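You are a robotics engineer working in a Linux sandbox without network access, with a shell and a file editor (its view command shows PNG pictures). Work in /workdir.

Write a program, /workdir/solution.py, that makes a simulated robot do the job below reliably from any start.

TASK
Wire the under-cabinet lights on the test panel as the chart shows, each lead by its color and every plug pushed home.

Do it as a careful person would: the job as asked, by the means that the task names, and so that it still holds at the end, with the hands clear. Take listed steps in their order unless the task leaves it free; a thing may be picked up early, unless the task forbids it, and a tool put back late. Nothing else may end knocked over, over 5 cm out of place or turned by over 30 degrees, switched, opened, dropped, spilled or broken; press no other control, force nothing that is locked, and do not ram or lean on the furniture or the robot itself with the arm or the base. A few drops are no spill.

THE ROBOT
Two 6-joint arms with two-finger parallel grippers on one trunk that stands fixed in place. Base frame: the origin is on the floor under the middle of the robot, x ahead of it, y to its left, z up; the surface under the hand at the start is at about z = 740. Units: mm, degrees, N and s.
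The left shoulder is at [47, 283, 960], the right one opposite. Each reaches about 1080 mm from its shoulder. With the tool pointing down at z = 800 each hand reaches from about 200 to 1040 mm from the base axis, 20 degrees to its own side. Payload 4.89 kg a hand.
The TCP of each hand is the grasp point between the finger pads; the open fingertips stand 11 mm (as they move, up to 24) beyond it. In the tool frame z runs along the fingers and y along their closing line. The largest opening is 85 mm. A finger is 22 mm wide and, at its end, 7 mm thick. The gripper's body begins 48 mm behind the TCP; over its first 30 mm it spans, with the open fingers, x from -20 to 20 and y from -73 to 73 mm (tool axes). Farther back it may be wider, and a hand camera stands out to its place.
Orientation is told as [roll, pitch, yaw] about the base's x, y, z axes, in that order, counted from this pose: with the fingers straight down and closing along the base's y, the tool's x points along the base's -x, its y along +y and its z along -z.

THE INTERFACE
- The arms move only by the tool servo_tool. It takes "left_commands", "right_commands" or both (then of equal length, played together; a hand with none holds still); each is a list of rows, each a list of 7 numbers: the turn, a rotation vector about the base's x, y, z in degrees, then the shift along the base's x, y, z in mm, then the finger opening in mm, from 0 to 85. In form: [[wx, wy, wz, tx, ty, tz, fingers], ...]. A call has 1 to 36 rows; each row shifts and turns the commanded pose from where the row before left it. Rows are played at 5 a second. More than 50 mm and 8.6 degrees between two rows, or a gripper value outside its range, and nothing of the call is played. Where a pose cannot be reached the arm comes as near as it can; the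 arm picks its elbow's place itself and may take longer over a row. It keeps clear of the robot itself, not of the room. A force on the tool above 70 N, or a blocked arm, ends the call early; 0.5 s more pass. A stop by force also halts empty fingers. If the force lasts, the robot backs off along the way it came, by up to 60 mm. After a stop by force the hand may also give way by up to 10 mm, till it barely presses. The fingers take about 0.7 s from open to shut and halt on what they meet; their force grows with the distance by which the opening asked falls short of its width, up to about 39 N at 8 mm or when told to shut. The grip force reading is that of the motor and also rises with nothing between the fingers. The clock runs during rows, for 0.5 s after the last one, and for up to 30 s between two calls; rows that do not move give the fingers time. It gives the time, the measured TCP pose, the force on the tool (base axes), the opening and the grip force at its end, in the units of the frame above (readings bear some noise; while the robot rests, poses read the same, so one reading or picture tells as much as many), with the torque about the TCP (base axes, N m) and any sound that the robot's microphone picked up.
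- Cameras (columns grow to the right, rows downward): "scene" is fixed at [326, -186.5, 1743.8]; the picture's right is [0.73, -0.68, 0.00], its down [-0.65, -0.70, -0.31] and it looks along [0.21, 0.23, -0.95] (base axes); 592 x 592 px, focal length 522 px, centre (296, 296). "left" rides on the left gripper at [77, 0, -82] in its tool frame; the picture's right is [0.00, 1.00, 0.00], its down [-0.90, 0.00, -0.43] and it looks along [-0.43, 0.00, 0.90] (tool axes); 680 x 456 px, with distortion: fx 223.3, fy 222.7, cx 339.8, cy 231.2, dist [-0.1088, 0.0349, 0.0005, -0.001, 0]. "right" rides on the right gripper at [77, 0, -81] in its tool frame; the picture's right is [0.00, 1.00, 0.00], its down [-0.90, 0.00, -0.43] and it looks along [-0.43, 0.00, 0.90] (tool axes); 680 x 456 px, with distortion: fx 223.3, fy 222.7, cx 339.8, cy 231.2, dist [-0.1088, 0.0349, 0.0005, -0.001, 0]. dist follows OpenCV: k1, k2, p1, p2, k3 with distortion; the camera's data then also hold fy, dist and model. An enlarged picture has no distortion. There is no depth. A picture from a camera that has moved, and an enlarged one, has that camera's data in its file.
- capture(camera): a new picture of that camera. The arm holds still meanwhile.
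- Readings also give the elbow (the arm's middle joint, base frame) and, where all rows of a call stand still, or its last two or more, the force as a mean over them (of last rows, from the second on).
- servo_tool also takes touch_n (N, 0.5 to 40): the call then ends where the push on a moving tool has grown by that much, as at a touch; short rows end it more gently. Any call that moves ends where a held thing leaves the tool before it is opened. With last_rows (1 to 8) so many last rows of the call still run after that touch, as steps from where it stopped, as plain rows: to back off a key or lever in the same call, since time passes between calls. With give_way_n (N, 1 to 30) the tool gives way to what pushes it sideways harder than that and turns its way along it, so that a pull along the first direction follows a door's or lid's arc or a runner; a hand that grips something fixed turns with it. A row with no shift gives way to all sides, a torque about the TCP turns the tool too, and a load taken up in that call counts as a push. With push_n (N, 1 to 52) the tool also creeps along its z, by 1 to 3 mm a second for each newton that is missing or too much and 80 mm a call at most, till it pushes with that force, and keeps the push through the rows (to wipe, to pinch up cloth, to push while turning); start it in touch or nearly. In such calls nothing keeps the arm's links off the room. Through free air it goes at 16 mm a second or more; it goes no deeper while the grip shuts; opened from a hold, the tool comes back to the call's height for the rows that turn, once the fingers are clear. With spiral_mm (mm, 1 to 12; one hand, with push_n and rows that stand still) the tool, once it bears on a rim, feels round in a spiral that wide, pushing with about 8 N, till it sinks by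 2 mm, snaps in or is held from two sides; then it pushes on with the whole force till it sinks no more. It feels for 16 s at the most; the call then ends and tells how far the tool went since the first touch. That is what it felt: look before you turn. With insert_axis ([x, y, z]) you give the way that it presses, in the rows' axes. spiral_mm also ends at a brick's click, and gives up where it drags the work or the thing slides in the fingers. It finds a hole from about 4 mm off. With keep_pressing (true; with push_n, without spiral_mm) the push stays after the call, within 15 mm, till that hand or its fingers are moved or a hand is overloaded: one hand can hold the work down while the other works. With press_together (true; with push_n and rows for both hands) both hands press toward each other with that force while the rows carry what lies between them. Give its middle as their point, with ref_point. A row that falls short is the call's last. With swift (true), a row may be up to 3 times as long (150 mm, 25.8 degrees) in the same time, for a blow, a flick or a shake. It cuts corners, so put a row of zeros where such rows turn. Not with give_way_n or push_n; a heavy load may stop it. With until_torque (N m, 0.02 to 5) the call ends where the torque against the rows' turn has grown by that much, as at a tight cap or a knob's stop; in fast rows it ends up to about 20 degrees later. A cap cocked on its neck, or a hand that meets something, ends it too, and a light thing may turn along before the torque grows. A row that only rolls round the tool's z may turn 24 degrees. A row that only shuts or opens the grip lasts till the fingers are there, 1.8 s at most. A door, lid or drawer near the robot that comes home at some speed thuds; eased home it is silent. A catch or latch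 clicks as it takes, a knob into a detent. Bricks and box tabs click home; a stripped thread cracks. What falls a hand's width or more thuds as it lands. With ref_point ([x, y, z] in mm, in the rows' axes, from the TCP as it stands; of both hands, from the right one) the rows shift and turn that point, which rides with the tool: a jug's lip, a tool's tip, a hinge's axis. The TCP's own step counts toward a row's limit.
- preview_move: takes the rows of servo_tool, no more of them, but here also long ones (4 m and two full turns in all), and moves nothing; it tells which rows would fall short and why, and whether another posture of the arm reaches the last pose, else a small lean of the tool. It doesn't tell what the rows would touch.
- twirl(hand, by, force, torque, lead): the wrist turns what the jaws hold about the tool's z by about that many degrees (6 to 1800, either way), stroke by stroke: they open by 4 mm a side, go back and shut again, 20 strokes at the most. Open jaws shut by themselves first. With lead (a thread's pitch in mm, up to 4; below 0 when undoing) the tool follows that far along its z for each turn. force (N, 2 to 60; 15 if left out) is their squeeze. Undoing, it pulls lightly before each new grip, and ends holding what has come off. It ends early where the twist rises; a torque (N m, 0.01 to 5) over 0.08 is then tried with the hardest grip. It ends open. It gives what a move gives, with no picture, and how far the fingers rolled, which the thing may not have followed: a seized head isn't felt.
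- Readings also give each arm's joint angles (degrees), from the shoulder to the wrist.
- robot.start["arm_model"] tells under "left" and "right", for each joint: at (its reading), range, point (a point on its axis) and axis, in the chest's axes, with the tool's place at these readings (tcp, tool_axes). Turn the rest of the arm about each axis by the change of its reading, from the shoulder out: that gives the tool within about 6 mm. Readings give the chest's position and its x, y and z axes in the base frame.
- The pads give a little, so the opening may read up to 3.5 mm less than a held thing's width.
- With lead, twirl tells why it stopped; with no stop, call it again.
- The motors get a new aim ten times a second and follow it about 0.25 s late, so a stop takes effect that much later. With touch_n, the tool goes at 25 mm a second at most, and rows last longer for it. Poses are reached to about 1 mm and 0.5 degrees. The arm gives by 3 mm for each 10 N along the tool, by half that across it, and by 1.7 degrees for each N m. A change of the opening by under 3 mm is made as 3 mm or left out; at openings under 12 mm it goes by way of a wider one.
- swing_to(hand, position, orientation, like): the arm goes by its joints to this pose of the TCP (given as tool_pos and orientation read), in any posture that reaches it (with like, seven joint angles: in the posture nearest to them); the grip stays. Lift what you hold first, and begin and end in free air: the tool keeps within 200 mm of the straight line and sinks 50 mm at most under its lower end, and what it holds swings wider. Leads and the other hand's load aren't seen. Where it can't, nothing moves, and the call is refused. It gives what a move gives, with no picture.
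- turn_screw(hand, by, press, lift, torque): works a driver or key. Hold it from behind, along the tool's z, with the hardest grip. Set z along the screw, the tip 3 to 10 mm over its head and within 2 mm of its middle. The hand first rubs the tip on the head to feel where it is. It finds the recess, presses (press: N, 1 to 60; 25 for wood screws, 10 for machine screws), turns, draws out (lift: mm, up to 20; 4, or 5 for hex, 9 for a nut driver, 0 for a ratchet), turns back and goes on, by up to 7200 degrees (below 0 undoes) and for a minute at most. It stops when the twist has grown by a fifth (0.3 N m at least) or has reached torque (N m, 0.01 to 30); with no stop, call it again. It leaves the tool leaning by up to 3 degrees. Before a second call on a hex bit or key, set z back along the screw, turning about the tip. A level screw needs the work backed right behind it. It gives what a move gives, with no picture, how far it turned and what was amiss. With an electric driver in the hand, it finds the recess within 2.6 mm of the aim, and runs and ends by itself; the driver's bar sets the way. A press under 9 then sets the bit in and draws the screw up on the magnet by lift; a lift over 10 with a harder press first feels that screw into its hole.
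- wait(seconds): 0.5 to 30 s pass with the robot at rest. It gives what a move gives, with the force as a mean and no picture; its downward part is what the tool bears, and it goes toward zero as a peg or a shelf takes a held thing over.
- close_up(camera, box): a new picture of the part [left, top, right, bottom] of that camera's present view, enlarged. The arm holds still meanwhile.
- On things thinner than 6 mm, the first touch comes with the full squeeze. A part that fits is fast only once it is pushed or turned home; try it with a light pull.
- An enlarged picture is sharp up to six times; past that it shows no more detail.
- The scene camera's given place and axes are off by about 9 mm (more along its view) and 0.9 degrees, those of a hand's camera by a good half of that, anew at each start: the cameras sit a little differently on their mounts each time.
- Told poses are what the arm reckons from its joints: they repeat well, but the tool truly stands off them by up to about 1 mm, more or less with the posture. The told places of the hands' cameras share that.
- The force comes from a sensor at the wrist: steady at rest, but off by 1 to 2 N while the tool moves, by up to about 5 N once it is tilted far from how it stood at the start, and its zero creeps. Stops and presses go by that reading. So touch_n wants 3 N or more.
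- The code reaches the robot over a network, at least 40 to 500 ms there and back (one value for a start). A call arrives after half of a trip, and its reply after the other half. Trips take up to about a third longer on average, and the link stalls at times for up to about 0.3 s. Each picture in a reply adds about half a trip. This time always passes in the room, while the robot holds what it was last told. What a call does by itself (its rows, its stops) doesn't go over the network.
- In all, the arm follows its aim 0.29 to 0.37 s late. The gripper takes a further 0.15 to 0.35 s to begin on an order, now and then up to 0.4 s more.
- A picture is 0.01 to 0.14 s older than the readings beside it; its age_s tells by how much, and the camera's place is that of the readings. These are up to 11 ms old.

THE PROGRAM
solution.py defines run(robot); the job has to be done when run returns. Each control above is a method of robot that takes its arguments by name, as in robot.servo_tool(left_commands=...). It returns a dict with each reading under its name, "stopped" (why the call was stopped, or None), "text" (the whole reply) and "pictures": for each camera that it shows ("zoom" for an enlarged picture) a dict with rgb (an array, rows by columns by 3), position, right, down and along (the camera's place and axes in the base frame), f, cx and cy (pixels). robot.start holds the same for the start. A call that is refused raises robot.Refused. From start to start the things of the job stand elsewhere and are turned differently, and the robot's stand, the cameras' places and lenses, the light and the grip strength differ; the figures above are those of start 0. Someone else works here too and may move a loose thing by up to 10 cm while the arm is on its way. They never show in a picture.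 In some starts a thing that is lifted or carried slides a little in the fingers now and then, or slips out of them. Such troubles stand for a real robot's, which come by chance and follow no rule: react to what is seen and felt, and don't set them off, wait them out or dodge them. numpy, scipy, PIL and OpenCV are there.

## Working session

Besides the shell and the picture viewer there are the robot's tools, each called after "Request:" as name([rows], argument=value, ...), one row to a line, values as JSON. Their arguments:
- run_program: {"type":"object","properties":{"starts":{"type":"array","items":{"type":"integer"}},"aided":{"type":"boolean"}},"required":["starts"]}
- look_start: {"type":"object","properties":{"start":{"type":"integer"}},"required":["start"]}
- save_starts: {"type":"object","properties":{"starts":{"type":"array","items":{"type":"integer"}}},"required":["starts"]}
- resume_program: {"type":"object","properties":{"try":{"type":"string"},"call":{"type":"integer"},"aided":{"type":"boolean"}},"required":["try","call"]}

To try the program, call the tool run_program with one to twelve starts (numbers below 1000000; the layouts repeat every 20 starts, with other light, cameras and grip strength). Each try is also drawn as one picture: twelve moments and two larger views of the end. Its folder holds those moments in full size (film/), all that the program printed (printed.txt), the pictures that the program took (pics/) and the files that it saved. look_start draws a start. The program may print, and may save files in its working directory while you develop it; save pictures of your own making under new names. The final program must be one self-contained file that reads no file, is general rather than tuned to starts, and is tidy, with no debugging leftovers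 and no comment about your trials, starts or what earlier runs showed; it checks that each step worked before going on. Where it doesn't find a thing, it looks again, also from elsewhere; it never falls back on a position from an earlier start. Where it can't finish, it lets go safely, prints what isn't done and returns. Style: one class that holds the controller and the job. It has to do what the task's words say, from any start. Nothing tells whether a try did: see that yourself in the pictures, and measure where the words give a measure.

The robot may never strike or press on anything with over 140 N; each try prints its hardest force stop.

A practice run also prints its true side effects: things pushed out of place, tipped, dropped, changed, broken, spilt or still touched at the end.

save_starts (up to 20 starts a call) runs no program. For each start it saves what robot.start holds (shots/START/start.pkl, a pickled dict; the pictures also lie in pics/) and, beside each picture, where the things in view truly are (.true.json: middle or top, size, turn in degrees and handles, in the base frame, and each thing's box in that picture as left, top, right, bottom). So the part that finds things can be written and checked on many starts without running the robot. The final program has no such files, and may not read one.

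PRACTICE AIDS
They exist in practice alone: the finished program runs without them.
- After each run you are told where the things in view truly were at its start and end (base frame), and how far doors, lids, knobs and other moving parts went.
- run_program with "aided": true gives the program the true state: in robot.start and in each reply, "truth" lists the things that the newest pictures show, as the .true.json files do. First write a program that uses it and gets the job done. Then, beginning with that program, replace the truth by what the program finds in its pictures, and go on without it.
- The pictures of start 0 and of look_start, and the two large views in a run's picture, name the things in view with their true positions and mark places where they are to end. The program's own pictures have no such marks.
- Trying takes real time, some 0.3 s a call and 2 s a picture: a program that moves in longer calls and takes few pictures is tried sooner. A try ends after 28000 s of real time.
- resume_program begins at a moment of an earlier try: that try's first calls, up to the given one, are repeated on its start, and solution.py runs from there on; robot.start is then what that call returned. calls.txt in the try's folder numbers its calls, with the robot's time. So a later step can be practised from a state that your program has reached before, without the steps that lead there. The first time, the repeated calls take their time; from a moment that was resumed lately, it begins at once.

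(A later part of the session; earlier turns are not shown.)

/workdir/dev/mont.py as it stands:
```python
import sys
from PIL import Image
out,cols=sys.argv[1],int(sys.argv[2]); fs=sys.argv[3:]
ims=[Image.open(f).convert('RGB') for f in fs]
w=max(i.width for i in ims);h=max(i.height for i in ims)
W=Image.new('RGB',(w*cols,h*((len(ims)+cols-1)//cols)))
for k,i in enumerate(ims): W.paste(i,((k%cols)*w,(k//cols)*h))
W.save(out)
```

Request:
run_program(starts=[28,29,30,31,32,33,34,35,36,37,38,39], aided=false)

```text
start 28: the program ran to its end; ended at 1573 s after 890 calls; force stops 0; side effects: none; picture: runs/010_start28/film.png
truly, at the start (base frame, mm): white link lead middle [503.0, 303.0, 742.0]; white barrel plug middle [618.0, 316.0, 746.0], turned -104.0 degrees; white barrel plug middle [597.0, 235.0, 746.0], turned -104.0 degrees; black link lead middle [483.0, 146.0, 743.0]; black barrel plug middle [593.0, 183.0, 746.0], turned -93.0 degrees; black barrel plug middle [589.0, 100.0, 746.0], turned -93.0 degrees; white link lead middle [498.0, 76.0, 742.0]; white barrel plug middle [597.0, 136.0, 746.0], turned -80.0 degrees; white barrel plug middle [612.0, 54.0, 746.0], turned -80.0 degrees; yellow link lead middle [433.0, -50.0, 742.0]; yellow barrel plug middle [540.0, -6.0, 746.0], turned -89.0 degrees; yellow barrel plug middle [542.0, -90.0, 746.0], turned -89.0 degrees; white link lead middle [426.0, -343.0, 742.0]; white barrel plug middle [511.0, -265.0, 746.0], turned -69.0 degrees; white barrel plug middle [541.0, -343.0, 746.0], turned -69.0 degrees; hot handle middle [494.0, -490.0, 787.0], turned -90.0 degrees
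truly, at the end (base frame, mm): white link lead middle [549.0, -61.0, 754.0]; white barrel plug middle [656.0, 0.0, 770.0], turned -90.0 degrees; white barrel plug middle [656.0, -125.0, 770.0], turned -90.0 degrees; black link lead middle [550.0, 198.0, 754.0]; black barrel plug middle [656.0, 275.0, 770.0], turned -90.0 degrees; black barrel plug middle [656.0, 120.0, 770.0], turned -90.0 degrees; white link lead middle [565.0, -90.0, 753.0]; white barrel plug middle [656.0, 40.0, 770.0], turned -90.0 degrees; white barrel plug middle [656.0, -220.0, 770.0], turned -90.0 degrees; yellow link lead middle [581.0, 96.0, 769.0]; yellow barrel plug middle [656.0, 80.0, 770.0], turned 90.0 degrees; yellow barrel plug middle [656.0, 195.0, 770.0], turned 90.0 degrees; white link lead middle [569.0, -178.0, 753.0]; white barrel plug middle [656.0, -40.0, 770.0], turned -90.0 degrees; white barrel plug middle [656.0, -315.0, 770.0], turned -90.0 degrees; hot handle middle [494.0, -490.0, 787.0], turned -90.0 degrees

start 29: the program ran to its end; ended at 945 s after 537 calls; force stops 0; side effects: none; picture: runs/010_start29/film.png
truly, at the start (base frame, mm): white link lead middle [409.0, 248.0, 742.0]; white barrel plug middle [501.0, 319.0, 746.0], turned -74.0 degrees; white barrel plug middle [525.0, 238.0, 746.0], turned -74.0 degrees; black link lead middle [455.0, 92.0, 742.0]; black barrel plug middle [543.0, 168.0, 746.0], turned -70.0 degrees; black barrel plug middle [570.0, 88.0, 746.0], turned -69.0 degrees; white link lead middle [454.0, -20.0, 744.0]; white barrel plug middle [532.0, 45.0, 746.0], turned -75.0 degrees; white barrel plug middle [587.0, -35.0, 747.0], turned -83.0 degrees; yellow link lead middle [495.0, -87.0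, 743.0]; yellow barrel plug middle [611.0, -81.0, 746.0], turned -109.0 degrees; yellow barrel plug middle [583.0, -161.0, 746.0], turned -109.0 degrees; white link lead middle [472.0, -275.0, 742.0]; white barrel plug middle [585.0, -251.0, 746.0], turned -99.0 degrees; white barrel plug middle [572.0, -333.0, 746.0], turned -99.0 degrees; swivel spout middle [636.0, -490.0, 794.0], turned -90.0 degrees
truly, at the end (base frame, mm): white link lead middle [566.0, -91.0, 756.0]; white barrel plug middle [656.0, -220.0, 770.0], turned 90.0 degrees; white barrel plug middle [656.0, 40.0, 770.0], turned 88.0 degrees; black link lead middle [550.0, 199.0, 754.0]; black barrel plug middle [656.0, 275.0, 770.0], turned -90.0 degrees; black barrel plug middle [656.0, 120.0, 770.0], turned -90.0 degrees; white link lead middle [549.0, -60.0, 754.0]; white barrel plug middle [656.0, 0.0, 770.0], turned -90.0 degrees; white barrel plug middle [656.0, -125.0, 770.0], turned -90.0 degrees; yellow link lead middle [548.0, 136.0, 753.0]; yellow barrel plug middle [656.0, 195.0, 770.0], turned -90.0 degrees; yellow barrel plug middle [656.0, 80.0, 770.0], turned -90.0 degrees; white link lead middle [569.0, -178.0, 753.0]; white barrel plug middle [656.0, -40.0, 770.0], turned -90.0 degrees; white barrel plug middle [656.0, -315.0, 770.0], turned -90.0 degrees; hot handle middle [494.0, -490.0, 787.0], turned -90.0 degrees

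start 30: the program ran to its end; ended at 964 s after 484 calls; force stops 0; side effects: none; picture: runs/010_start30/film.png
truly, at the start (base frame, mm): white link lead middle [472.0, 219.0, 743.0]; white barrel plug middle [586.0, 241.0, 746.0], turned -100.0 degrees; white barrel plug middle [570.0, 159.0, 746.0], turned -100.0 degrees; black link lead middle [509.0, 173.0, 742.0]; black barrel plug middle [620.0, 204.0, 746.0], turned -96.0 degrees; black barrel plug middle [612.0, 120.0, 746.0], turned -96.0 degrees; white link lead middle [477.0, -9.0, 743.0]; white barrel plug middle [576.0, 53.0, 746.0], turned -80.0 degrees; white barrel plug middle [590.0, -30.0, 746.0], turned -80.0 degrees; yellow link lead middle [426.0, -82.0, 742.0]; yellow barrel plug middle [517.0, -11.0, 746.0], turned -73.0 degrees; yellow barrel plug middle [541.0, -91.0, 746.0], turned -73.0 degrees; white link lead middle [493.0, -262.0, 742.0]; white barrel plug middle [597.0, -211.0, 746.0], turned -85.0 degrees; white barrel plug middle [604.0, -295.0, 746.0], turned -85.0 degrees; swivel spout middle [637.0, -490.0, 794.0], turned -90.0 degrees
truly, at the end (base frame, mm): white link lead middle [550.0, -60.0, 753.0]; white barrel plug middle [656.0, 0.0, 770.0], turned -90.0 degrees; white barrel plug middle [656.0, -125.0, 770.0], turned -90.0 degrees; black link lead middle [550.0, 198.0, 758.0]; black barrel plug middle [656.0, 275.0, 770.0], turned -90.0 degrees; black barrel plug middle [656.0, 120.0, 770.0], turned -90.0 degrees; white link lead middle [565.0, -90.0, 753.0]; white barrel plug middle [656.0, 40.0, 770.0], turned -90.0 degrees; white barrel plug middle [656.0, -220.0, 770.0], turned -90.0 degrees; yellow link lead middle [548.0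, 141.0, 754.0]; yellow barrel plug middle [656.0, 195.0, 770.0], turned -90.0 degrees; yellow barrel plug middle [656.0, 80.0, 770.0], turned -90.0 degrees; white link lead middle [570.0, -178.0, 753.0]; white barrel plug middle [656.0, -40.0, 770.0], turned -90.0 degrees; white barrel plug middle [656.0, -315.0, 770.0], turned -90.0 degrees; hot handle middle [494.0, -490.0, 787.0], turned -90.0 degrees

start 31: the program ran to its end; ended at 952 s after 442 calls; force stops 0; side effects: none; picture: runs/010_start31/film.png
truly, at the start (base frame, mm): white link lead middle [451.0, 355.0, 742.0]; white barrel plug middle [567.0, 365.0, 746.0], turned -106.0 degrees; white barrel plug middle [543.0, 285.0, 746.0], turned -106.0 degrees; black link lead middle [484.0, 148.0, 742.0]; black barrel plug middle [592.0, 182.0, 746.0], turned -91.0 degrees; black barrel plug middle [591.0, 99.0, 746.0], turned -96.0 degrees; white link lead middle [468.0, 16.0, 742.0]; white barrel plug middle [582.0, 35.0, 746.0], turned -97.0 degrees; white barrel plug middle [565.0, -46.0, 746.0], turned -103.0 degrees; yellow link lead middle [502.0, -117.0, 742.0]; yellow barrel plug middle [617.0, -125.0, 746.0], turned -115.0 degrees; yellow barrel plug middle [581.0, -201.0, 746.0], turned -115.0 degrees; white link lead middle [442.0, -357.0, 742.0]; white barrel plug middle [521.0, -272.0, 746.0], turned -64.0 degrees; white barrel plug middle [557.0, -348.0, 746.0], turned -64.0 degrees; hot handle middle [494.0, -490.0, 787.0], turned -90.0 degrees
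truly, at the end (base frame, mm): white link lead middle [549.0, -61.0, 754.0]; white barrel plug middle [656.0, 0.0, 770.0], turned -90.0 degrees; white barrel plug middle [656.0, -125.0, 770.0], turned -90.0 degrees; black link lead middle [550.0, 199.0, 754.0]; black barrel plug middle [656.0, 275.0, 770.0], turned -90.0 degrees; black barrel plug middle [656.0, 120.0, 770.0], turned -90.0 degrees; white link lead middle [570.0, -176.0, 752.0]; white barrel plug middle [656.0, -40.0, 770.0], turned -90.0 degrees; white barrel plug middle [656.0, -315.0, 770.0], turned -90.0 degrees; yellow link lead middle [549.0, 133.0, 753.0]; yellow barrel plug middle [656.0, 195.0, 770.0], turned -90.0 degrees; yellow barrel plug middle [656.0, 80.0, 770.0], turned -90.0 degrees; white link lead middle [565.0, -89.0, 753.0]; white barrel plug middle [656.0, 40.0, 770.0], turned -90.0 degrees; white barrel plug middle [656.0, -220.0, 770.0], turned -90.0 degrees; hot handle middle [494.0, -490.0, 787.0], turned -90.0 degrees
truly, parts that move: scribing compass pencil leg turns from 0 (shut) to 60 (open) degrees: 14 at the start, 14 to 14 on the way, 14 at the end

start 32: the program ran to its end; ended at 790 s after 466 calls; force stops 0; side effects: none; picture: runs/010_start32/film.png
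truly, at the start (base frame, mm): white link lead middle [491.0, 274.0, 743.0]; white barrel plug middle [599.0, 314.0, 746.0], turned -91.0 degrees; white barrel plug middle [598.0, 231.0, 746.0], turned -91.0 degrees; black link lead middle [536.0, 229.0, 742.0]; black barrel plug middle [644.0, 270.0, 746.0], turned -91.0 degrees; black barrel plug middle [644.0, 186.0, 746.0], turned -91.0 degrees; white link lead middle [536.0, 26.0, 743.0]; white barrel plug middle [646.0, 68.0, 746.0], turned -92.0 degrees; white barrel plug middle [641.0, -16.0, 746.0], turned -91.0 degrees; yellow link lead middle [517.0, -66.0, 743.0]; yellow barrel plug middle [626.0, -52.0, 746.0], turned -106.0 degrees; yellow barrel plug middle [616.0, -133.0, 746.0], turned -105.0 degrees; white link lead middle [513.0, -251.0, 742.0]; white barrel plug middle [629.0, -243.0, 746.0], turned -107.0 degrees; white barrel plug middle [604.0, -323.0, 746.0], turned -107.0 degrees; swivel spout middle [686.0, -440.0, 794.0], turned -90.0 degrees
truly, at the end (base frame, mm): white link lead middle [615.0, -39.0, 752.0]; white barrel plug middle [706.0, 90.0, 770.0], turned -90.0 degrees; white barrel plug middle [706.0, -170.0, 770.0], turned -90.0 degrees; black link lead middle [600.0, 249.0, 754.0]; black barrel plug middle [706.0, 325.0, 770.0], turned -90.0 degrees; black barrel plug middle [706.0, 170.0, 770.0], turned -90.0 degrees; white link lead middle [620.0, -127.0, 755.0]; white barrel plug middle [706.0, -265.0, 770.0], turned 90.0 degrees; white barrel plug middle [706.0, 10.0, 770.0], turned 90.0 degrees; yellow link lead middle [598.0, 191.0, 753.0]; yellow barrel plug middle [706.0, 245.0, 770.0], turned -90.0 degrees; yellow barrel plug middle [706.0, 130.0, 770.0],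 turned -90.0 degrees; white link lead middle [601.0, -19.0, 753.0]; white barrel plug middle [706.0, 50.0, 770.0], turned -90.0 degrees; white barrel plug middle [706.0, -75.0, 770.0], turned -90.0 degrees; hot handle middle [544.0, -440.0, 787.0], turned -90.0 degrees

start 33: the program ran to its end; ended at 906 s after 486 calls; force stops 0; side effects: none; picture: runs/010_start33/film.png
truly, at the start (base frame, mm): white link lead middle [474.0, 292.0, 742.0]; white barrel plug middle [588.0, 314.0, 746.0], turned -101.0 degrees; white barrel plug middle [573.0, 231.0, 746.0], turned -101.0 degrees; black link lead middle [489.0, 93.0, 742.0]; black barrel plug middle [564.0, 181.0, 746.0], turned -61.0 degrees; black barrel plug middle [604.0, 108.0, 746.0], turned -61.0 degrees; white link lead middle [506.0, -30.0, 744.0]; white barrel plug middle [608.0, 23.0, 746.0], turned -84.0 degrees; white barrel plug middle [618.0, -61.0, 746.0], turned -85.0 degrees; yellow link lead middle [442.0, -132.0, 743.0]; yellow barrel plug middle [552.0, -114.0, 747.0], turned -108.0 degrees; yellow barrel plug middle [541.0, -197.0, 746.0], turned -101.0 degrees; white link lead middle [509.0, -285.0, 742.0]; white barrel plug middle [624.0, -274.0, 746.0], turned -106.0 degrees; white barrel plug middle [601.0, -355.0, 746.0], turned -106.0 degrees; hot handle middle [494.0, -490.0, 787.0], turned -90.0 degrees
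truly, at the end (base frame, mm): white link lead middle [565.0, -89.0, 753.0]; white barrel plug middle [656.0, 40.0, 770.0], turned -90.0 degrees; white barrel plug middle [656.0, -220.0, 770.0], turned -90.0 degrees; black link lead middle [550.0, 199.0, 754.0]; black barrel plug middle [656.0, 275.0, 770.0], turned -90.0 degrees; black barrel plug middle [656.0, 120.0, 770.0], turned -90.0 degrees; white link lead middle [549.0, -61.0, 754.0]; white barrel plug middle [656.0, 0.0, 770.0], turned -90.0 degrees; white barrel plug middle [656.0, -125.0, 770.0], turned -90.0 degrees; yellow link lead middle [548.0, 139.0, 753.0]; yellow barrel plug middle [656.0, 195.0, 770.0], turned -90.0 degrees; yellow barrel plug middle [656.0, 80.0, 770.0], turned -90.0 degrees; white link lead middle [569.0, -178.0, 753.0]; white barrel plug middle [656.0, -40.0, 770.0], turned -90.0 degrees; white barrel plug middle [656.0, -315.0, 770.0], turned -90.0 degrees; hot handle middle [494.0, -490.0, 787.0], turned -90.0 degrees

start 34: the program ran to its end; ended at 2608 s after 1231 calls; force stops 0; side effects: none; picture: runs/010_start34/film.png
truly, at the start (base frame, mm): white link lead middle [473.0, 302.0, 742.0]; white barrel plug middle [560.0, 373.0, 746.0], turned -72.0 degrees; white barrel plug middle [591.0, 298.0, 746.0], turned -75.0 degrees; black link lead middle [469.0, 162.0, 742.0]; black barrel plug middle [584.0, 194.0, 746.0], turned -88.0 degrees; black barrel plug middle [569.0, 112.0, 746.0], turned -99.0 degrees; white link lead middle [494.0, -29.0, 742.0]; white barrel plug middle [600.0, 17.0, 746.0], turned -88.0 degrees; white barrel plug middle [603.0, -66.0, 746.0], turned -88.0 degrees; yellow link lead middle [455.0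, -106.0, 744.0]; yellow barrel plug middle [567.0, -116.0, 746.0], turned -117.0 degrees; yellow barrel plug middle [537.0, -193.0, 746.0], turned -115.0 degrees; white link lead middle [490.0, -241.0, 742.0]; white barrel plug middle [606.0, -261.0, 746.0], turned -122.0 degrees; white barrel plug middle [561.0, -331.0, 746.0], turned -122.0 degrees; wiring chart middle [904.0, 107.0, 873.0], turned -89.0 degrees
truly, at the end (base frame, mm): white link lead middle [549.0, -60.0, 754.0]; white barrel plug middle [656.0, 0.0, 770.0], turned -90.0 degrees; white barrel plug middle [656.0, -125.0, 770.0], turned -90.0 degrees; black link lead middle [300.0, 53.0, 743.0]; black barrel plug middle [402.0, 92.0, 746.0], turned -87.0 degrees; black barrel plug middle [414.0, 30.0, 746.0], turned -84.0 degrees; white link lead middle [570.0, -177.0, 752.0]; white barrel plug middle [656.0, -40.0, 770.0], turned -90.0 degrees; white barrel plug middle [656.0, -315.0, 770.0], turned -90.0 degrees; yellow link lead middle [456.0, 220.0, 750.0]; yellow barrel plug middle [549.0, 225.0, 751.0], turned -103.0 degrees; yellow barrel plug middle [535.0, 159.0, 747.0], turned -160.0 degrees; white link lead middle [565.0, -90.0, 754.0]; white barrel plug middle [656.0, 40.0, 770.0], turned -90.0 degrees; white barrel plug middle [656.0, -220.0, 770.0], turned -90.0 degrees; hot handle middle [494.0, -490.0, 787.0], turned -90.0 degrees
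Not done: the yellow lead from SENSOR to DOOR.
Not done: the black lead from DRIVER to POWER.

start 35: the program ran to its end; ended at 735 s after 429 calls; force stops 0; side effects: none; picture: runs/010_start35/film.png
truly, at the start (base frame, mm): white link lead middle [454.0, 306.0, 742.0]; white barrel plug middle [572.0, 317.0, 746.0], turned -99.0 degrees; white barrel plug middle [548.0, 248.0, 746.0], turned -103.0 degrees; black link lead middle [479.0, 182.0, 742.0]; black barrel plug middle [595.0, 184.0, 746.0], turned -105.0 degrees; black barrel plug middle [565.0, 106.0, 746.0], turned -111.0 degrees; white link lead middle [501.0, -16.0, 743.0]; white barrel plug middle [591.0, 57.0, 746.0], turned -72.0 degrees; white barrel plug middle [616.0, -24.0, 746.0], turned -73.0 degrees; yellow link lead middle [500.0, -120.0, 743.0]; yellow barrel plug middle [606.0, -79.0, 746.0], turned -91.0 degrees; yellow barrel plug middle [609.0, -163.0, 746.0], turned -90.0 degrees; white link lead middle [488.0, -381.0, 742.0]; white barrel plug middle [566.0, -297.0, 746.0], turned -63.0 degrees; white barrel plug middle [604.0, -371.0, 746.0], turned -63.0 degrees; hot handle middle [494.0, -490.0, 787.0], turned -90.0 degrees
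truly, at the end (base frame, mm): white link lead middle [549.0, -61.0, 753.0]; white barrel plug middle [656.0, 0.0, 770.0], turned -90.0 degrees; white barrel plug middle [656.0, -125.0, 770.0], turned -90.0 degrees; black link lead middle [550.0, 200.0, 754.0]; black barrel plug middle [656.0, 275.0, 770.0], turned -90.0 degrees; black barrel plug middle [656.0, 120.0, 770.0], turned -90.0 degrees; white link lead middle [565.0, -90.0, 753.0]; white barrel plug middle [656.0, 40.0, 770.0], turned -90.0 degrees; white barrel plug middle [656.0, -220.0, 770.0], turned -90.0 degrees; yellow link lead middle [548.0, 140.0, 753.0]; yellow barrel plug middle [656.0, 195.0, 770.0], turned -90.0 degrees; yellow barrel plug middle [656.0, 80.0, 770.0], turned -90.0 degrees; white link lead middle [569.0, -177.0, 753.0]; white barrel plug middle [656.0, -40.0, 770.0], turned -90.0 degrees; white barrel plug middle [656.0, -315.0, 770.0], turned -90.0 degrees; hot handle middle [494.0, -490.0, 787.0], turned -90.0 degrees

start 36: the program ran to its end; ended at 767 s after 423 calls; force stops 0; side effects: none; picture: runs/010_start36/film.png
truly, at the start (base frame, mm): white link lead middle [532.0, 199.0, 742.0]; white barrel plug middle [639.0, 243.0, 746.0], turned -89.0 degrees; white barrel plug middle [641.0, 159.0, 746.0], turned -89.0 degrees; black link lead middle [599.0, 180.0, 743.0]; black barrel plug middle [715.0, 204.0, 746.0], turned -103.0 degrees; black barrel plug middle [697.0, 123.0, 746.0], turned -103.0 degrees; white link lead middle [578.0, -16.0, 742.0]; white barrel plug middle [683.0, 32.0, 746.0], turned -87.0 degrees; white barrel plug middle [688.0, -51.0, 746.0], turned -87.0 degrees; yellow link lead middle [588.0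, -150.0, 742.0]; yellow barrel plug middle [703.0, -139.0, 746.0], turned -106.0 degrees; yellow barrel plug middle [680.0, -220.0, 746.0], turned -106.0 degrees; white link lead middle [562.0, -292.0, 742.0]; white barrel plug middle [678.0, -279.0, 746.0], turned -105.0 degrees; white barrel plug middle [656.0, -360.0, 746.0], turned -105.0 degrees; swivel spout middle [736.0, -490.0, 794.0], turned -90.0 degrees
truly, at the end (base frame, mm): white link lead middle [649.0, -61.0, 753.0]; white barrel plug middle [756.0, 0.0, 770.0], turned -90.0 degrees; white barrel plug middle [756.0, -125.0, 770.0], turned -90.0 degrees; black link lead middle [650.0, 194.0, 754.0]; black barrel plug middle [756.0, 275.0, 770.0], turned -90.0 degrees; black barrel plug middle [756.0, 120.0, 770.0], turned -90.0 degrees; white link lead middle [665.0, -90.0, 753.0]; white barrel plug middle [756.0, 40.0, 770.0], turned -90.0 degrees; white barrel plug middle [756.0, -220.0, 770.0], turned -90.0 degrees; yellow link lead middle [648.0, 141.0, 753.0]; yellow barrel plug middle [756.0, 195.0, 770.0], turned -90.0 degrees; yellow barrel plug middle [756.0, 80.0, 770.0], turned -90.0 degrees; white link lead middle [669.0, -178.0, 753.0]; white barrel plug middle [756.0, -40.0, 770.0], turned -90.0 degrees; white barrel plug middle [756.0, -315.0, 770.0], turned -90.0 degrees; hot handle middle [594.0, -490.0, 787.0], turned -90.0 degrees

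start 37: the program ran to its end; ended at 870 s after 446 calls; force stops 0; side effects: none; picture: runs/010_start37/film.png
truly, at the start (base frame, mm): white link lead middle [479.0, 420.0, 742.0]; white barrel plug middle [593.0, 396.0, 746.0], turned -123.0 degrees; white barrel plug middle [547.0, 326.0, 746.0], turned -123.0 degrees; black link lead middle [476.0, 142.0, 743.0]; black barrel plug middle [592.0, 147.0, 746.0], turned -109.0 degrees; black barrel plug middle [565.0, 67.0, 747.0], turned -110.0 degrees; white link lead middle [572.0, 54.0, 742.0]; white barrel plug middle [681.0, 93.0, 746.0], turned -92.0 degrees; white barrel plug middle [679.0, 9.0, 746.0], turned -92.0 degrees; yellow link lead middle [515.0, -69.0, 742.0]; yellow barrel plug middle [630.0, -79.0, 746.0], turned -116.0 degrees; yellow barrel plug middle [593.0, -154.0, 746.0], turned -116.0 degrees; white link lead middle [499.0, -273.0, 742.0]; white barrel plug middle [589.0, -201.0, 746.0], turned -73.0 degrees; white barrel plug middle [614.0, -281.0, 746.0], turned -73.0 degrees; swivel spout middle [686.0, -440.0, 794.0], turned -90.0 degrees
truly, at the end (base frame, mm): white link lead middle [599.0, -10.0, 753.0]; white barrel plug middle [706.0, 50.0, 770.0], turned -90.0 degrees; white barrel plug middle [706.0, -75.0, 770.0], turned -90.0 degrees; black link lead middle [600.0, 249.0, 754.0]; black barrel plug middle [706.0, 325.0, 770.0], turned -90.0 degrees; black barrel plug middle [706.0, 170.0, 770.0], turned -90.0 degrees; white link lead middle [615.0, -40.0, 753.0]; white barrel plug middle [706.0, 90.0, 770.0], turned -90.0 degrees; white barrel plug middle [706.0, -170.0, 770.0], turned -90.0 degrees; yellow link lead middle [599.0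, 190.0, 753.0]; yellow barrel plug middle [706.0, 245.0, 770.0], turned -90.0 degrees; yellow barrel plug middle [706.0, 130.0, 770.0], turned -90.0 degrees; white link lead middle [619.0, -128.0, 752.0]; white barrel plug middle [706.0, 10.0, 770.0], turned -90.0 degrees; white barrel plug middle [706.0, -265.0, 770.0], turned -90.0 degrees; hot handle middle [544.0, -440.0, 787.0], turned -90.0 degrees

start 38: the program ran to its end; ended at 935 s after 432 calls; force stops 0; side effects: none; picture: runs/010_start38/film.png
truly, at the start (base frame, mm): white link lead middle [465.0, 149.0, 742.0]; white barrel plug middle [538.0, 239.0, 746.0], turned -61.0 degrees; white barrel plug middle [579.0, 166.0, 746.0], turned -61.0 degrees; black link lead middle [517.0, 4.0, 743.0]; black barrel plug middle [611.0, 77.0, 746.0], turned -73.0 degrees; black barrel plug middle [630.0, -5.0, 747.0], turned -72.0 degrees; white link lead middle [542.0, -76.0, 743.0]; white barrel plug middle [655.0, -50.0, 746.0], turned -98.0 degrees; white barrel plug middle [643.0, -133.0, 746.0], turned -98.0 degrees; yellow link lead middle [535.0, -259.0, 742.0]; yellow barrel plug middle [649.0, -239.0, 746.0], turned -101.0 degrees; yellow barrel plug middle [634.0, -321.0, 746.0], turned -101.0 degrees; white link lead middle [571.0, -445.0, 742.0]; white barrel plug middle [681.0, -410.0, 746.0], turned -94.0 degrees; white barrel plug middle [676.0, -494.0, 746.0], turned -94.0 degrees; hot handle middle [544.0, -590.0, 787.0], turned -90.0 degrees
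truly, at the end (base frame, mm): white link lead middle [599.0, -165.0, 753.0]; white barrel plug middle [706.0, -100.0, 770.0], turned -90.0 degrees; white barrel plug middle [706.0, -225.0, 770.0], turned -90.0 degrees; black link lead middle [600.0, 99.0, 755.0]; black barrel plug middle [706.0, 175.0, 770.0], turned -90.0 degrees; black barrel plug middle [706.0, 20.0, 770.0], turned -90.0 degrees; white link lead middle [619.0, -277.0, 752.0]; white barrel plug middle [706.0, -140.0, 770.0], turned -90.0 degrees; white barrel plug middle [706.0, -415.0, 770.0], turned -90.0 degrees; yellow link lead middle [599.0, 41.0, 753.0]; yellow barrel plug middle [706.0, 95.0, 770.0], turned -90.0 degrees; yellow barrel plug middle [706.0, -20.0, 770.0], turned -90.0 degrees; white link lead middle [615.0, -191.0, 753.0]; white barrel plug middle [706.0, -60.0, 770.0], turned -90.0 degrees; white barrel plug middle [706.0, -320.0, 770.0], turned -90.0 degrees; hot handle middle [544.0, -590.0, 787.0], turned -90.0 degrees

start 39: the program ran to its end; ended at 826 s after 460 calls; force stops 0; side effects: none; picture: runs/010_start39/film.png
truly, at the start (base frame, mm): white link lead middle [541.0, 408.0, 742.0]; white barrel plug middle [656.0, 394.0, 746.0], turned -118.0 degrees; white barrel plug middle [617.0, 320.0, 746.0], turned -118.0 degrees; black link lead middle [479.0, 71.0, 742.0]; black barrel plug middle [580.0, 128.0, 746.0], turned -82.0 degrees; black barrel plug middle [592.0, 45.0, 746.0], turned -82.0 degrees; white link lead middle [545.0, 55.0, 743.0]; white barrel plug middle [649.0, 107.0, 746.0], turned -84.0 degrees; white barrel plug middle [657.0, 23.0, 746.0], turned -84.0 degrees; yellow link lead middle [553.0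, -105.0, 742.0]; yellow barrel plug middle [640.0, -29.0, 746.0], turned -70.0 degrees; yellow barrel plug middle [669.0, -108.0, 746.0], turned -70.0 degrees; white link lead middle [540.0, -279.0, 742.0]; white barrel plug middle [651.0, -247.0, 746.0], turned -95.0 degrees; white barrel plug middle [644.0, -331.0, 746.0], turned -95.0 degrees; hot handle middle [544.0, -440.0, 787.0], turned -90.0 degrees
truly, at the end (base frame, mm): white link lead middle [599.0, -11.0, 753.0]; white barrel plug middle [706.0, 50.0, 770.0], turned -90.0 degrees; white barrel plug middle [706.0, -75.0, 770.0], turned -90.0 degrees; black link lead middle [600.0, 246.0, 755.0]; black barrel plug middle [706.0, 325.0, 770.0], turned -90.0 degrees; black barrel plug middle [706.0, 170.0, 770.0], turned -90.0 degrees; white link lead middle [619.0, -127.0, 752.0]; white barrel plug middle [706.0, 10.0, 770.0], turned -90.0 degrees; white barrel plug middle [706.0, -265.0, 770.0], turned -90.0 degrees; yellow link lead middle [599.0, 191.0, 753.0]; yellow barrel plug middle [706.0, 245.0, 770.0], turned -90.0 degrees; yellow barrel plug middle [706.0, 130.0, 770.0], turned -90.0 degrees; white link lead middle [615.0, -40.0, 753.0]; white barrel plug middle [706.0, 90.0, 770.0], turned -90.0 degrees; white barrel plug middle [706.0, -170.0, 770.0], turned -90.0 degrees; hot handle middle [544.0, -440.0, 787.0], turned -90.0 degrees
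```

```bash
cd /workdir/runs; cat > ../dev/brief.sh <<'EOF'
for d in "$@"; do printf "== %s: " $d; grep -v '^  ' $d/log.txt | grep 'SURVEY\|RELAY\|PLUG\|DRAW\|PRESS\|PULL' | awk '$2=="SURVEY"{if($4!="sb0")printf "!"; next}{printf " %s%s", substr($2,1,1), ($2=="PLUG"?":"$NF:substr($3,1,1))} END{print ""}'; done
for d in "$@"; do cat $d/log.txt; done | grep '^  ' | sed -e 's/.*gap [0-9.]* e[0-9.]* *//' | sed -e 's/[0-9][0-9.]*/N/g' -e 's/left\|right/X/g' | cut -c1-190| sort | uniq -c | sort -rn
EOF
sh ../dev/brief.sh 010*
```

```text
== 010_start28:  Ry! P:PANTRY P:3 Rw P:1 P:RANGE Rw P:2 P:SINK Rb! Ry Ry P:SENSOR! P:SENSOR! P:SENSOR! Ry P:SENSOR! P:SENSOR! P:SENSOR! Ry P:SENSOR! P:SENSOR! P:SENSOR! Ry Ry! Ry! Ry Ry! Ry! Ry Ry! Ry P:DOOR P:SENSOR Rb P:DRIVER P:POWER
== 010_start29:  Rw Ry P:PANTRY P:3 Ry Rw Rb Rw Rw! Rw! Rw Rw P:1 P:RANGE Rw P:2 P:SINK Ry P:DOOR P:SENSOR P:DRIVER P:POWER
== 010_start30:  Ry Rw P:PANTRY P:3 P:1 P:RANGE Rw P:2 Dw P:SINK Rb! Ry P:SENSOR P:DOOR Rb! Rb! Rb! Rb Rb P:DRIVER P:POWER
== 010_start31:  Rw Ry P:3 P:PANTRY Rw P:1 P:RANGE Rw P:2 Rb P:SINK Ry! Ry! Ry P:DOOR P:SENSOR P:DRIVER P:POWER
== 010_start32:  Rw Ry Rw P:3 P:PANTRY Rw P:1 P:RANGE Rw P:SINK Dw P:2 Rb Ry P:SENSOR P:DOOR Rb P:DRIVER P:POWER
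== 010_start33:  Rw Ry P:PANTRY P:3 Ry Rb Rw P:1 P:RANGE Rw P:2 P:SINK Ry P:SENSOR P:DOOR Rb P:DRIVER Db P:POWER
== 010_start34:  Rw! Ry! P:3 P:PANTRY Rw! Rw! Rw P:1 P:RANGE Rw P:2 P:SINK Rb Ry! Ry! Ry P:SENSOR! Ry Ry! Ry Ry! Ry! Ry! Ry! Ry Ry! Ry! Ry! Ry! Ry Ry! Ry! Ry Ry! Ry Ry Ry! Ry Ry Ry! Ry! Ry! Ry Ry! Ry Ry! Ry! Ry! Ry! Ry! Ry! Ry! Ry Ry! Ry Ry Ry Ry! Ry Ry! Ry Ry! Ry P:SENSOR! Ry P:SENSOR! Ry P:SENSOR! Ry
== 010_start35:  Rw Ry Rw P:PANTRY P:3 P:1 P:RANGE Rw P:2 P:SINK Rb Ry P:SENSOR P:DOOR Rb P:DRIVER P:POWER
== 010_start36:  Rw Ry P:PANTRY P:3 P:1 P:RANGE Rw P:2 P:SINK Rb Ry P:SENSOR P:DOOR Rb P:DRIVER P:POWER P2
== 010_start37:  Rw Ry P:PANTRY P:3 Rb Rw P:1 P:RANGE Rw P:2 P:SINK Ry P:SENSOR P:DOOR Rb P:DRIVER P:POWER PP
== 010_start38:  Rw! Ry Rw P:3 P:PANTRY P:RANGE P:1 Rw P:SINK P:2 Rb Ry P:SENSOR P:DOOR Rb P:DRIVER P:POWER
== 010_start39:  Rw Ry Rb Rw P:3 P:PANTRY Rw P:1 P:RANGE Rw P:2 P:SINK Ry P:SENSOR P:DOOR Rb P:POWER P:DRIVER P3
   3465 
    235 {'touch_n': N} stopped in row N (X hand): the force on the tool changed by as much as was asked; the commanded pose now lies on the row's line, as far along as th 
    145 {'touch_n': N} stopped in row N (X hand): the force on the tool changed by as much as was asked; the commanded pose now lies on the row's line, as far along as t 
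    116 {'touch_n': N} heard: snap 
     20 {'touch_n': N} 
     12 X hand out of reach, approached as far as the arm can: row N (row N: the arm would meet the robot's body; short by N mm and N degrees) 
      5 {'push_n': N, 'spiral_mm': N, 'insert_axis': [np.floatN(N), np.floatN(N), N]} the X tool went since the first touch: [N, N, N] stopped in row N (X hand): it sank and bears again, or is held 
      4 {'push_n': N, 'spiral_mm': N, 'insert_axis': [np.floatN(N), np.floatN(-N), N]} the X tool went since the first touch: [N, -N, N] stopped in row N (X hand): it sank and bears again, or is hel
      3 {'touch_n': N} stopped in row N (X hand): the force on the tool changed by as much as was asked; the commanded pose now lies on the row's line, as far along as  
      2 {'touch_n': N} ASTRAY
      2 {'push_n': N, 'spiral_mm': N, 'insert_axis': [np.floatN(N), np.floatN(-N), N]} the X tool went since the first touch: [N, N, N] stopped in row N (X hand): it sank and bears again, or is held
      2 stopped in row N (X hand): the held thing X the tool; the commanded pose is now the measured one 
      1 {'push_n': N, 'spiral_mm': N, 'insert_axis': [np.floatN(N), np.floatN(N), N]} the X tool went since the first touch: [N, -N, N] stopped in row N (X hand): it sank and bears again, or is held
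      1 heard: thud 
      1 ASTRAY
```

```bash
cd /workdir/runs && grep -v '^  ' 010_start34/log.txt | sed -e 's/w 3>PANTRY c[0-9]* \[\] | //; s/w 1>RANGE c[0-9]* \[\] | //; s/w 2>SINK c[0-9]* \[\] | //' | cut -c1-200 | awk '$1>480' | head -90
```

```text
482 SURVEY 11 sb0 w  c3 [[-170, 24, -7], [-180, -44, 7]] | y  c2 [[-173, 413, 1], [-175, 350, 3]] | b  c3 [[-86, 154, 3], [-101, 72, -9]]
482 PLUG white [-170.   24.   -7.] -7 left 2
493 plug [-170.3   23.8   -7. ] [-169.6   23.    -7.5] 0.83
557 SURVEY 14 sb0 w 2 c3 [[-150, -75, -33]] | y  c2 [[-173, 412, 1], [-175, 350, 5]] | b  c3 [[-86, 155, 3], [-100, 72, -9]]
557 PLUG white [-150.  -75.  -33.] -33 right SINK
572 plug [-150.3  -74.9  -33. ] [-149.3  -74.6  -31.5] 0.81
605 SURVEY 15 sb0 y  c2 [[-173, 412, -1], [-175, 350, 5]] | b  c3 [[-85, 154, 3], [-100, 72, -9]]
605 RELAY black [-266.  131.] 0 left -107 to [-426, 20] -90
630 cord [0. 0.]
650 SURVEY 16 sb0 y  c2 [[-173, 413, 1], [-176, 350, 3]] | b  c3 [[-268, 54, -9], [-255, -9, 7]]
650 RELAY yellow [-349.  377.] 0 left -88 to [-270, 160] -90
666 cord None
671 SURVEY 17 sb1 y  c2 [[-173, 413, -1], [-175, 350, 3]] | b  c2 [[-267, 54, -9], [-255, -9, 5]]
671 RELAY yellow [-349.  380.] 0 left -91 to [-270, 160] -90
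687 cord None
691 SURVEY 18 sb2 y  c2 [[-173, 413, 1], [-175, 350, 3]] | b  c2 [[-268, 54, -9], [-255, -9, 5]]
691 RELAY yellow [-329.  423.] -12 left 46 to [-318, 160] 90
712 cord [-0.4  0.3]
749 SURVEY 20 sb0 y  c17 [[-138, 128, 1], [-258, 190, -33]] | b  c3 [[-256, -12, 3], [-267, 52, -9]]
749 PLUG yellow [-258.  190.  -33.] -33 left SENSOR
764 plug [-257.7  190.   -33. ] [-267.7  189.7  -33. ] 0.54
775 SURVEY 21 sb1 y  c33 [[-139, 130, 5], [-279, 216, 145]] | b  c3 [[-268, 54, -9], [-255, -9, 7]]
775 RELAY yellow [-323.   98.] 0 left -54 to [-270, 160] -90
795 cord [ 2.8 -2. ]
815 SURVEY 22 sb0 y  c10 [[-104, 141, -9], [-166, 203, 87]] | b  c2 [[-267, 54, -9], [-255, -9, 5]]
815 RELAY yellow [-284.  192.] 0 left -84 to [-270, 160] -90
827 cord None
831 SURVEY 23 sb1 y  c11 [[-166, 203, 87], [-105, 141, -9]] | b  c2 [[-268, 54, -9], [-256, -9, 5]]
831 RELAY yellow [-284.  192.] 0 left -81 to [-270, 160] -90
852 cord [  4.3 -12.7]
871 SURVEY 24 sb0 y  c7 [[-181, 201, 89], [-107, 143, -9]] | b  c3 [[-268, 54, -9], [-255, -9, 7]]
871 RELAY yellow [-276.  218.] 0 left -157 to [-270, 160] -90
885 cord None
891 SURVEY 25 sb1 y  c7 [[-181, 201, 89], [-107, 143, -9]] | b  c3 [[-268, 54, -9], [-255, -9, 7]]
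891 RELAY yellow [-275.  219.] 0 left -155 to [-270, 160] -90
905 cord None
911 SURVEY 26 sb2 y  c9 [[-181, 201, 89], [-107, 143, -9]] | b  c2 [[-268, 54, -9], [-255, -9, 5]]
911 RELAY yellow [-289.  177.] -12 left -61 to [-318, 160] -90
923 cord None
927 SURVEY 27 sb3 y  c10 [[-107, 143, -9], [-181, 201, 89]] | b  c2 [[-268, 54, -9], [-255, -9, 5]]
927 RELAY yellow [-288.  177.] 12 left -61 to [-318, 160] -90
939 cord None
943 SURVEY 28 sb4 y  c7 [[-181, 201, 89], [-107, 143, -9]] | b  c3 [[-268, 54, -9], [-255, -9, 7]]
943 RELAY yellow [-252.  152.] -24 left -13 to [-366, 160] -90
963 cord [0. 0.]
1001 SURVEY 30 sb0 y  c23 [[-263, 72, -45], [-325, 197, 103]] | b  c2 [[-255, -12, 3], [-264, 52, -7]]
1001 RELAY yellow [-431.  182.] 0 left -72 to [-270, 160] -90
1016 cord None
1020 SURVEY 31 sb1 y  c43 [[-326, 197, 105], [-263, 71, -45]] | b  c2 [[-256, -10, 5], [-267, 54, -7]]
1020 RELAY yellow [-356.  101.] 15 left -108 to [-330, 160] -90
1033 cord None
1052 SURVEY 33 sb2 y  c24 [[-264, 72, -45], [-325, 196, 103]] | b  c2 [[-255, -12, 3], [-265, 52, -7]]
1052 RELAY yellow [-366.  190.] -12 left -34 to [-318, 160] -90
1067 cord None
1087 SURVEY 35 sb3 y  c22 [[-264, 72, -45], [-326, 197, 105]] | b  c2 [[-255, -12, 3], [-263, 52, -7]]
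1087 RELAY yellow [-416.  202.] 14 left -171 to [-318, 160] -90
1104 cord None
1125 SURVEY 37 sb4 y  c23 [[-264, 72, -45], [-326, 197, 105]] | b  c2 [[-255, -12, 3], [-263, 52, -7]]
1125 RELAY yellow [-348.  139.] -24 left -21 to [-366, 160] -90
1149 cord [0.2 0.5]
1172 SURVEY 38 sb0 y  c6 [[-323, 69, -45], [-308, 146, 19]] | b  c2 [[-255, -9, 5], [-267, 52, 3]]
1172 RELAY yellow [-396.  229.] -6 left -33 to [-294, 160] -90
1183 cord None
1188 SURVEY 39 sb1 y  c6 [[-323, 69, -47], [-308, 146, 17]] | b  c3 [[-255, -9, 7], [-267, 52, 3]]
1188 RELAY yellow [-396.  229.] -7 left -37 to [-294, 160] -90
1204 cord None
1208 SURVEY 40 sb2 y  c6 [[-323, 69, -47], [-308, 146, 19]] | b  c2 [[-267, 52, 3], [-255, -9, 5]]
1208 RELAY yellow [-382.  215.] -12 left -54 to [-318, 160] -90
1228 cord [ 2.1 -3.4]
1250 SURVEY 41 sb0 y  c11 [[-301, 179, 113], [-340, 71, -151]] | b  c4 [[-255, -10, 5], [-268, 52, 5]]
1250 RELAY yellow [-167.  158.] 0 left -123 to [-270, 160] -90
1263 cord None
1268 SURVEY 42 sb1 y  c11 [[-301, 180, 113], [-340, 71, -151]] | b  c4 [[-255, -9, 7], [-268, 52, 5]]
1268 RELAY yellow [-167.  158.] 0 left -123 to [-270, 160] -90
1290 cord [ -6.  -11.6]
1312 SURVEY 43 sb0 y  c3 [[-108, 106, -37], [-147, 188, -79]] | b  c2 [[-255, -9, 5], [-268, 53, 5]]
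1312 RELAY yellow [-278.  158.] 0 left -90 to [-270, 160] -90
1332 cord [1. 0.]
1352 SURVEY 44 sb0 y  c4 [[-100, 125, -25], [-144, 182, 67]] | b  c2 [[-255, -9, 5], [-268, 52, 5]]
1352 RELAY yellow [-270.  183.] 0 left -110 to [-270, 160] -90
1364 cord None
1370 SURVEY 45 sb1 y  c4 [[-101, 125, -25], [-145, 181, 67]] | b  c2 [[-268, 52, 5], [-255, -9, 5]]
1370 RELAY yellow [-269.  184.] 0 left -116 to [-270, 160] -90
1391 cord [ 1.9 -7.5]
1410 SURVEY 46 sb0 y  c13 [[-196, 220, 107], [-102, 135, -17]] | b  c3 [[-255, -9, 5], [-268, 53, 5]]
1410 RELAY yellow [-287.  152.] 0 left -70 to [-270, 160] -90
1431 cord [0.5 0.2]
1450 SURVEY 47 sb0 y  c6 [[-107, 135, -19], [-183, 198, 81]] | b  c2 [[-255, -10, 5], [-268, 52, 5]]
1450 RELAY yellow [-281.  221.] 0 left -146 to [-270, 160] -90
1464 cord None
```

```bash
cd /workdir/runs && awk '$1>=650 && $1<=872' 010_start34/log.txt | grep -v SURVEY | cut -c1-175; python ../dev/mont.py ../pics/m.png 3 010_start34/sv{16,20,21,22,24,30,38,41,43}.png
```

```text
  650 l n15 [-150.1, -19.5, 489.0, -0.1, -0.1, 0.3] [-0.6, -0.3, 0.4] gap 16.5 e1.1  
650 RELAY yellow [-349.  377.] 0 left -88 to [-270, 160] -90
  663 l n15 [-348.4, 378.5, 109.2, -0.3, -0.2, -87.5] [-1.1, 0.0, 0.5] gap 16.0 e1.3  
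  665 l n4 [-348.2, 378.6, 65.8, -0.3, -0.2, -87.4] [-0.7, 0.4, 1.0] gap 16.0 e29.9  left hand out of reach, approached as far as the arm can: row 2 (row 2: the arm would meet
  666 l n2 [-348.2, 378.4, 100.3, -0.2, -0.1, -87.4] [-0.8, -0.1, -0.2] gap 16.5 e0.4  
666 cord None
  671 l n16 [-149.6, -19.7, 490.2, 0.4, 0.2, 0.2] [-1.1, 0.4, -0.1] gap 16.0 e0.6  
671 RELAY yellow [-349.  380.] 0 left -91 to [-270, 160] -90
  683 l n15 [-348.3, 380.5, 110.1, 0.3, 0.1, -90.9] [-0.7, -0.1, 0.9] gap 16.0 e0.6  
  685 l n4 [-347.5, 381.1, 66.6, 0.3, 0.1, -90.9] [-0.4, -0.3, 1.2] gap 16.0 e30.6  left hand out of reach, approached as far as the arm can: row 2 (row 2: the arm would meet 
  687 l n2 [-347.8, 381.1, 99.8, 0.4, 0.1, -90.8] [-0.7, -0.3, 0.0] gap 16.0 e0.3  
687 cord None
  691 l n16 [-149.5, -19.6, 490.2, 0.2, -0.2, -0.3] [-1.4, 0.7, 0.6] gap 16.0 e0.7  
691 RELAY yellow [-329.  423.] -12 left 46 to [-318, 160] 90
  704 l n16 [-328.5, 422.4, 110.6, 0.0, -0.1, 46.1] [-1.4, 0.0, 1.0] gap 16.0 e1.2  
  706 l n4 [-328.3, 422.9, 35.9, 0.0, -0.1, 46.1] [-1.5, -0.4, 0.7] gap 16.0 e1.4  
  708 l n13 [-328.3, 422.7, 24.9, 0.0, 0.0, 46.1] [-1.6, 0.0, 0.1] gap 16.5 e13.0 {'touch_n': 3} stopped in row 8 (left hand): the force on the tool changed by as much as was 
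  710 l n2 [-329.9, 423.8, 25.8, 0.0, -0.1, 46.0] [-0.7, -0.2, 0.7] gap 16.5 e0.7  
  712 l n3 [-330.0, 423.8, 25.9, 0.0, -0.1, 45.6] [-1.1, -0.4, 0.4] gap 2.8 e0.7  
712 cord [-0.4  0.3]
  720 l n30 [-54.2, 159.1, 334.0, 0.0, 0.1, 89.5] [-0.8, 0.6, 0.2] gap 2.8 e1.2  
  726 l n28 [-317.3, 159.8, 27.0, 0.0, 0.0, 90.0] [-1.7, -0.2, 0.9] gap 2.8 e0.8  
  728 l n3 [-317.2, 159.8, 27.0, 0.0, 0.0, 90.0] [-2.0, -0.1, 0.8] gap 15.7 e0.9  
  730 l n3 [-316.5, 159.7, 100.7, 0.0, 0.0, 90.0] [-0.6, 0.2, 0.2] gap 15.7 e1.0  
  734 l n15 [-149.4, -20.5, 489.9, 0.3, -0.1, -0.2] [-1.1, 0.2, 0.5] gap 15.7 e0.7  
  746 l n13 [-238.1, 479.4, 380.0, 0.1, -0.1, -0.1] [-0.9, -0.6, 0.2] gap 15.7 e1.4  
  749 r n11 [-120.5, -171.0, 451.0, 0.0, 0.1, 0.1] [-0.3, -0.6, -0.3] gap 22.1 e1.4  
749 PLUG yellow [-258.  190.  -33.] -33 left SENSOR
  761 r n11 [-240.8, -561.0, 381.8, 0.3, 0.0, 0.2] [-0.3, -0.8, -0.1] gap 22.1 e1.3  
  764 l n11 [-257.0, 189.5, 110.2, 0.1, 0.0, -33.2] [-0.9, -0.3, 0.5] gap 21.6 e0.9  
764 plug [-257.7  190.   -33. ] [-267.7  189.7  -33. ] 0.54
  766 l n4 [-267.9, 190.8, 36.7, 0.1, 0.0, -33.2] [-0.7, 0.0, 0.2] gap 22.1 e1.6  
  768 l n13 [-267.5, 190.8, 36.5, 0.1, 0.0, -33.2] [-0.8, -0.1, 1.4] gap 22.1 e24.6 {'touch_n': 3} stopped in row 3 (left hand): the force on the tool changed by as much as wa
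  769 l n2 [-269.9, 190.5, 37.3, 0.0, 0.0, -33.2] [-0.9, 0.1, -0.1] gap 22.1 e0.8  
  771 l n3 [-271.0, 190.1, 100.1, 0.1, -0.1, -33.2] [-1.2, 0.3, -0.9] gap 22.1 e1.2  
  775 l n13 [-150.9, -20.3, 489.2, 0.1, -0.2, 0.1] [-1.6, 0.2, 0.2] gap 21.6 e1.2  
775 RELAY yellow [-323.   98.] 0 left -54 to [-270, 160] -90
  786 l n11 [-324.2, 98.3, 109.9, -0.1, 0.1, -53.4] [-1.4, -0.2, 0.4] gap 15.7 e0.9  
  789 l n4 [-322.0, 95.8, 35.7, -0.1, 0.1, -53.4] [-1.5, 0.2, 0.2] gap 15.7 e1.6  
  791 l n13 [-322.1, 95.7, 24.9, -0.1, 0.1, -53.4] [-1.3, 0.0, 0.9] gap 15.7 e13.1 {'touch_n': 3} stopped in row 8 (left hand): the force on the tool changed by as much as was
  793 l n2 [-319.8, 95.9, 25.9, -0.1, 0.1, -53.3] [-1.2, -0.1, 0.6] gap 15.7 e0.9  
  795 l n3 [-319.9, 95.9, 25.9, -0.1, 0.1, -53.3] [-1.0, 0.2, 0.7] gap 2.5 e0.9  
795 cord [ 2.8 -2. ]
  801 l n24 [-54.0, 159.7, 285.1, -0.1, -0.3, -89.7] [-1.6, -0.2, -0.4] gap 2.5 e1.5  
  807 l n28 [-269.2, 160.2, 26.3, 0.1, 0.0, -90.2] [-1.3, 0.1, 0.4] gap 2.5 e1.2  
  809 l n3 [-269.2, 160.1, 26.4, 0.1, 0.0, -90.2] [-1.2, 0.1, 0.7] gap 16.5 e1.1  
  811 l n3 [-268.4, 160.3, 99.8, 0.1, 0.0, -90.2] [-1.0, 0.2, -0.5] gap 16.5 e0.8  
  815 l n15 [-148.9, -19.5, 489.4, 0.1, -0.1, 0.0] [-1.6, 0.3, 0.0] gap 16.5 e1.3  
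815 RELAY yellow [-284.  192.] 0 left -84 to [-270, 160] -90
  827 l n13 [-282.8, 191.8, 109.2, 0.1, -0.2, -84.1] [-1.3, 0.3, 0.6] gap 16.5 e1.2  
827 cord None
  831 l n13 [-149.0, -20.1, 488.8, 0.2, -0.2, 0.0] [-1.9, 0.8, -0.4] gap 16.5 e1.5  
831 RELAY yellow [-284.  192.] 0 left -81 to [-270, 160] -90
  843 l n13 [-283.1, 192.4, 109.4, -0.1, -0.2, -81.1] [-1.4, 0.4, 0.4] gap 16.5 e0.8  
  846 l n5 [-278.8, 179.8, 35.1, -0.1, -0.2, -81.1] [-1.2, 0.1, 0.4] gap 16.5 e1.1  
  848 l n13 [-278.4, 179.8, 24.5, -0.1, -0.2, -81.1] [-1.2, 0.1, 0.9] gap 16.5 e12.6 {'touch_n': 3} stopped in row 8 (left hand): the force on the tool changed by as much as w
  849 l n2 [-279.1, 179.3, 25.8, -0.1, -0.2, -81.1] [-1.2, 0.2, 0.1] gap 16.5 e0.2  
  852 l n3 [-279.2, 179.3, 25.8, 0.4, 0.0, -81.0] [-1.3, 0.2, -0.1] gap 2.0 e0.2  
852 cord [  4.3 -12.7]
  857 l n21 [-54.6, 160.2, 285.4, 0.0, -0.2, -89.9] [-2.0, 0.2, -0.5] gap 2.0 e0.6  
  863 l n28 [-270.1, 160.1, 26.9, 0.3, 0.1, -89.9] [-1.3, 0.4, 1.1] gap 2.0 e0.2  
  866 l n3 [-270.0, 160.1, 27.0, 0.3, 0.1, -89.9] [-1.1, 0.3, 1.0] gap 16.0 e0.2  
  867 l n3 [-270.5, 160.2, 99.6, 0.3, 0.1, -89.9] [-1.2, -0.1, -0.1] gap 16.0 e0.6  
  871 l n15 [-149.7, -20.0, 489.2, 0.2, 0.3, 0.0] [-1.7, -0.3, -0.1] gap 16.0 e0.8  
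871 RELAY yellow [-276.  218.] 0 left -157 to [-270, 160] -90
```

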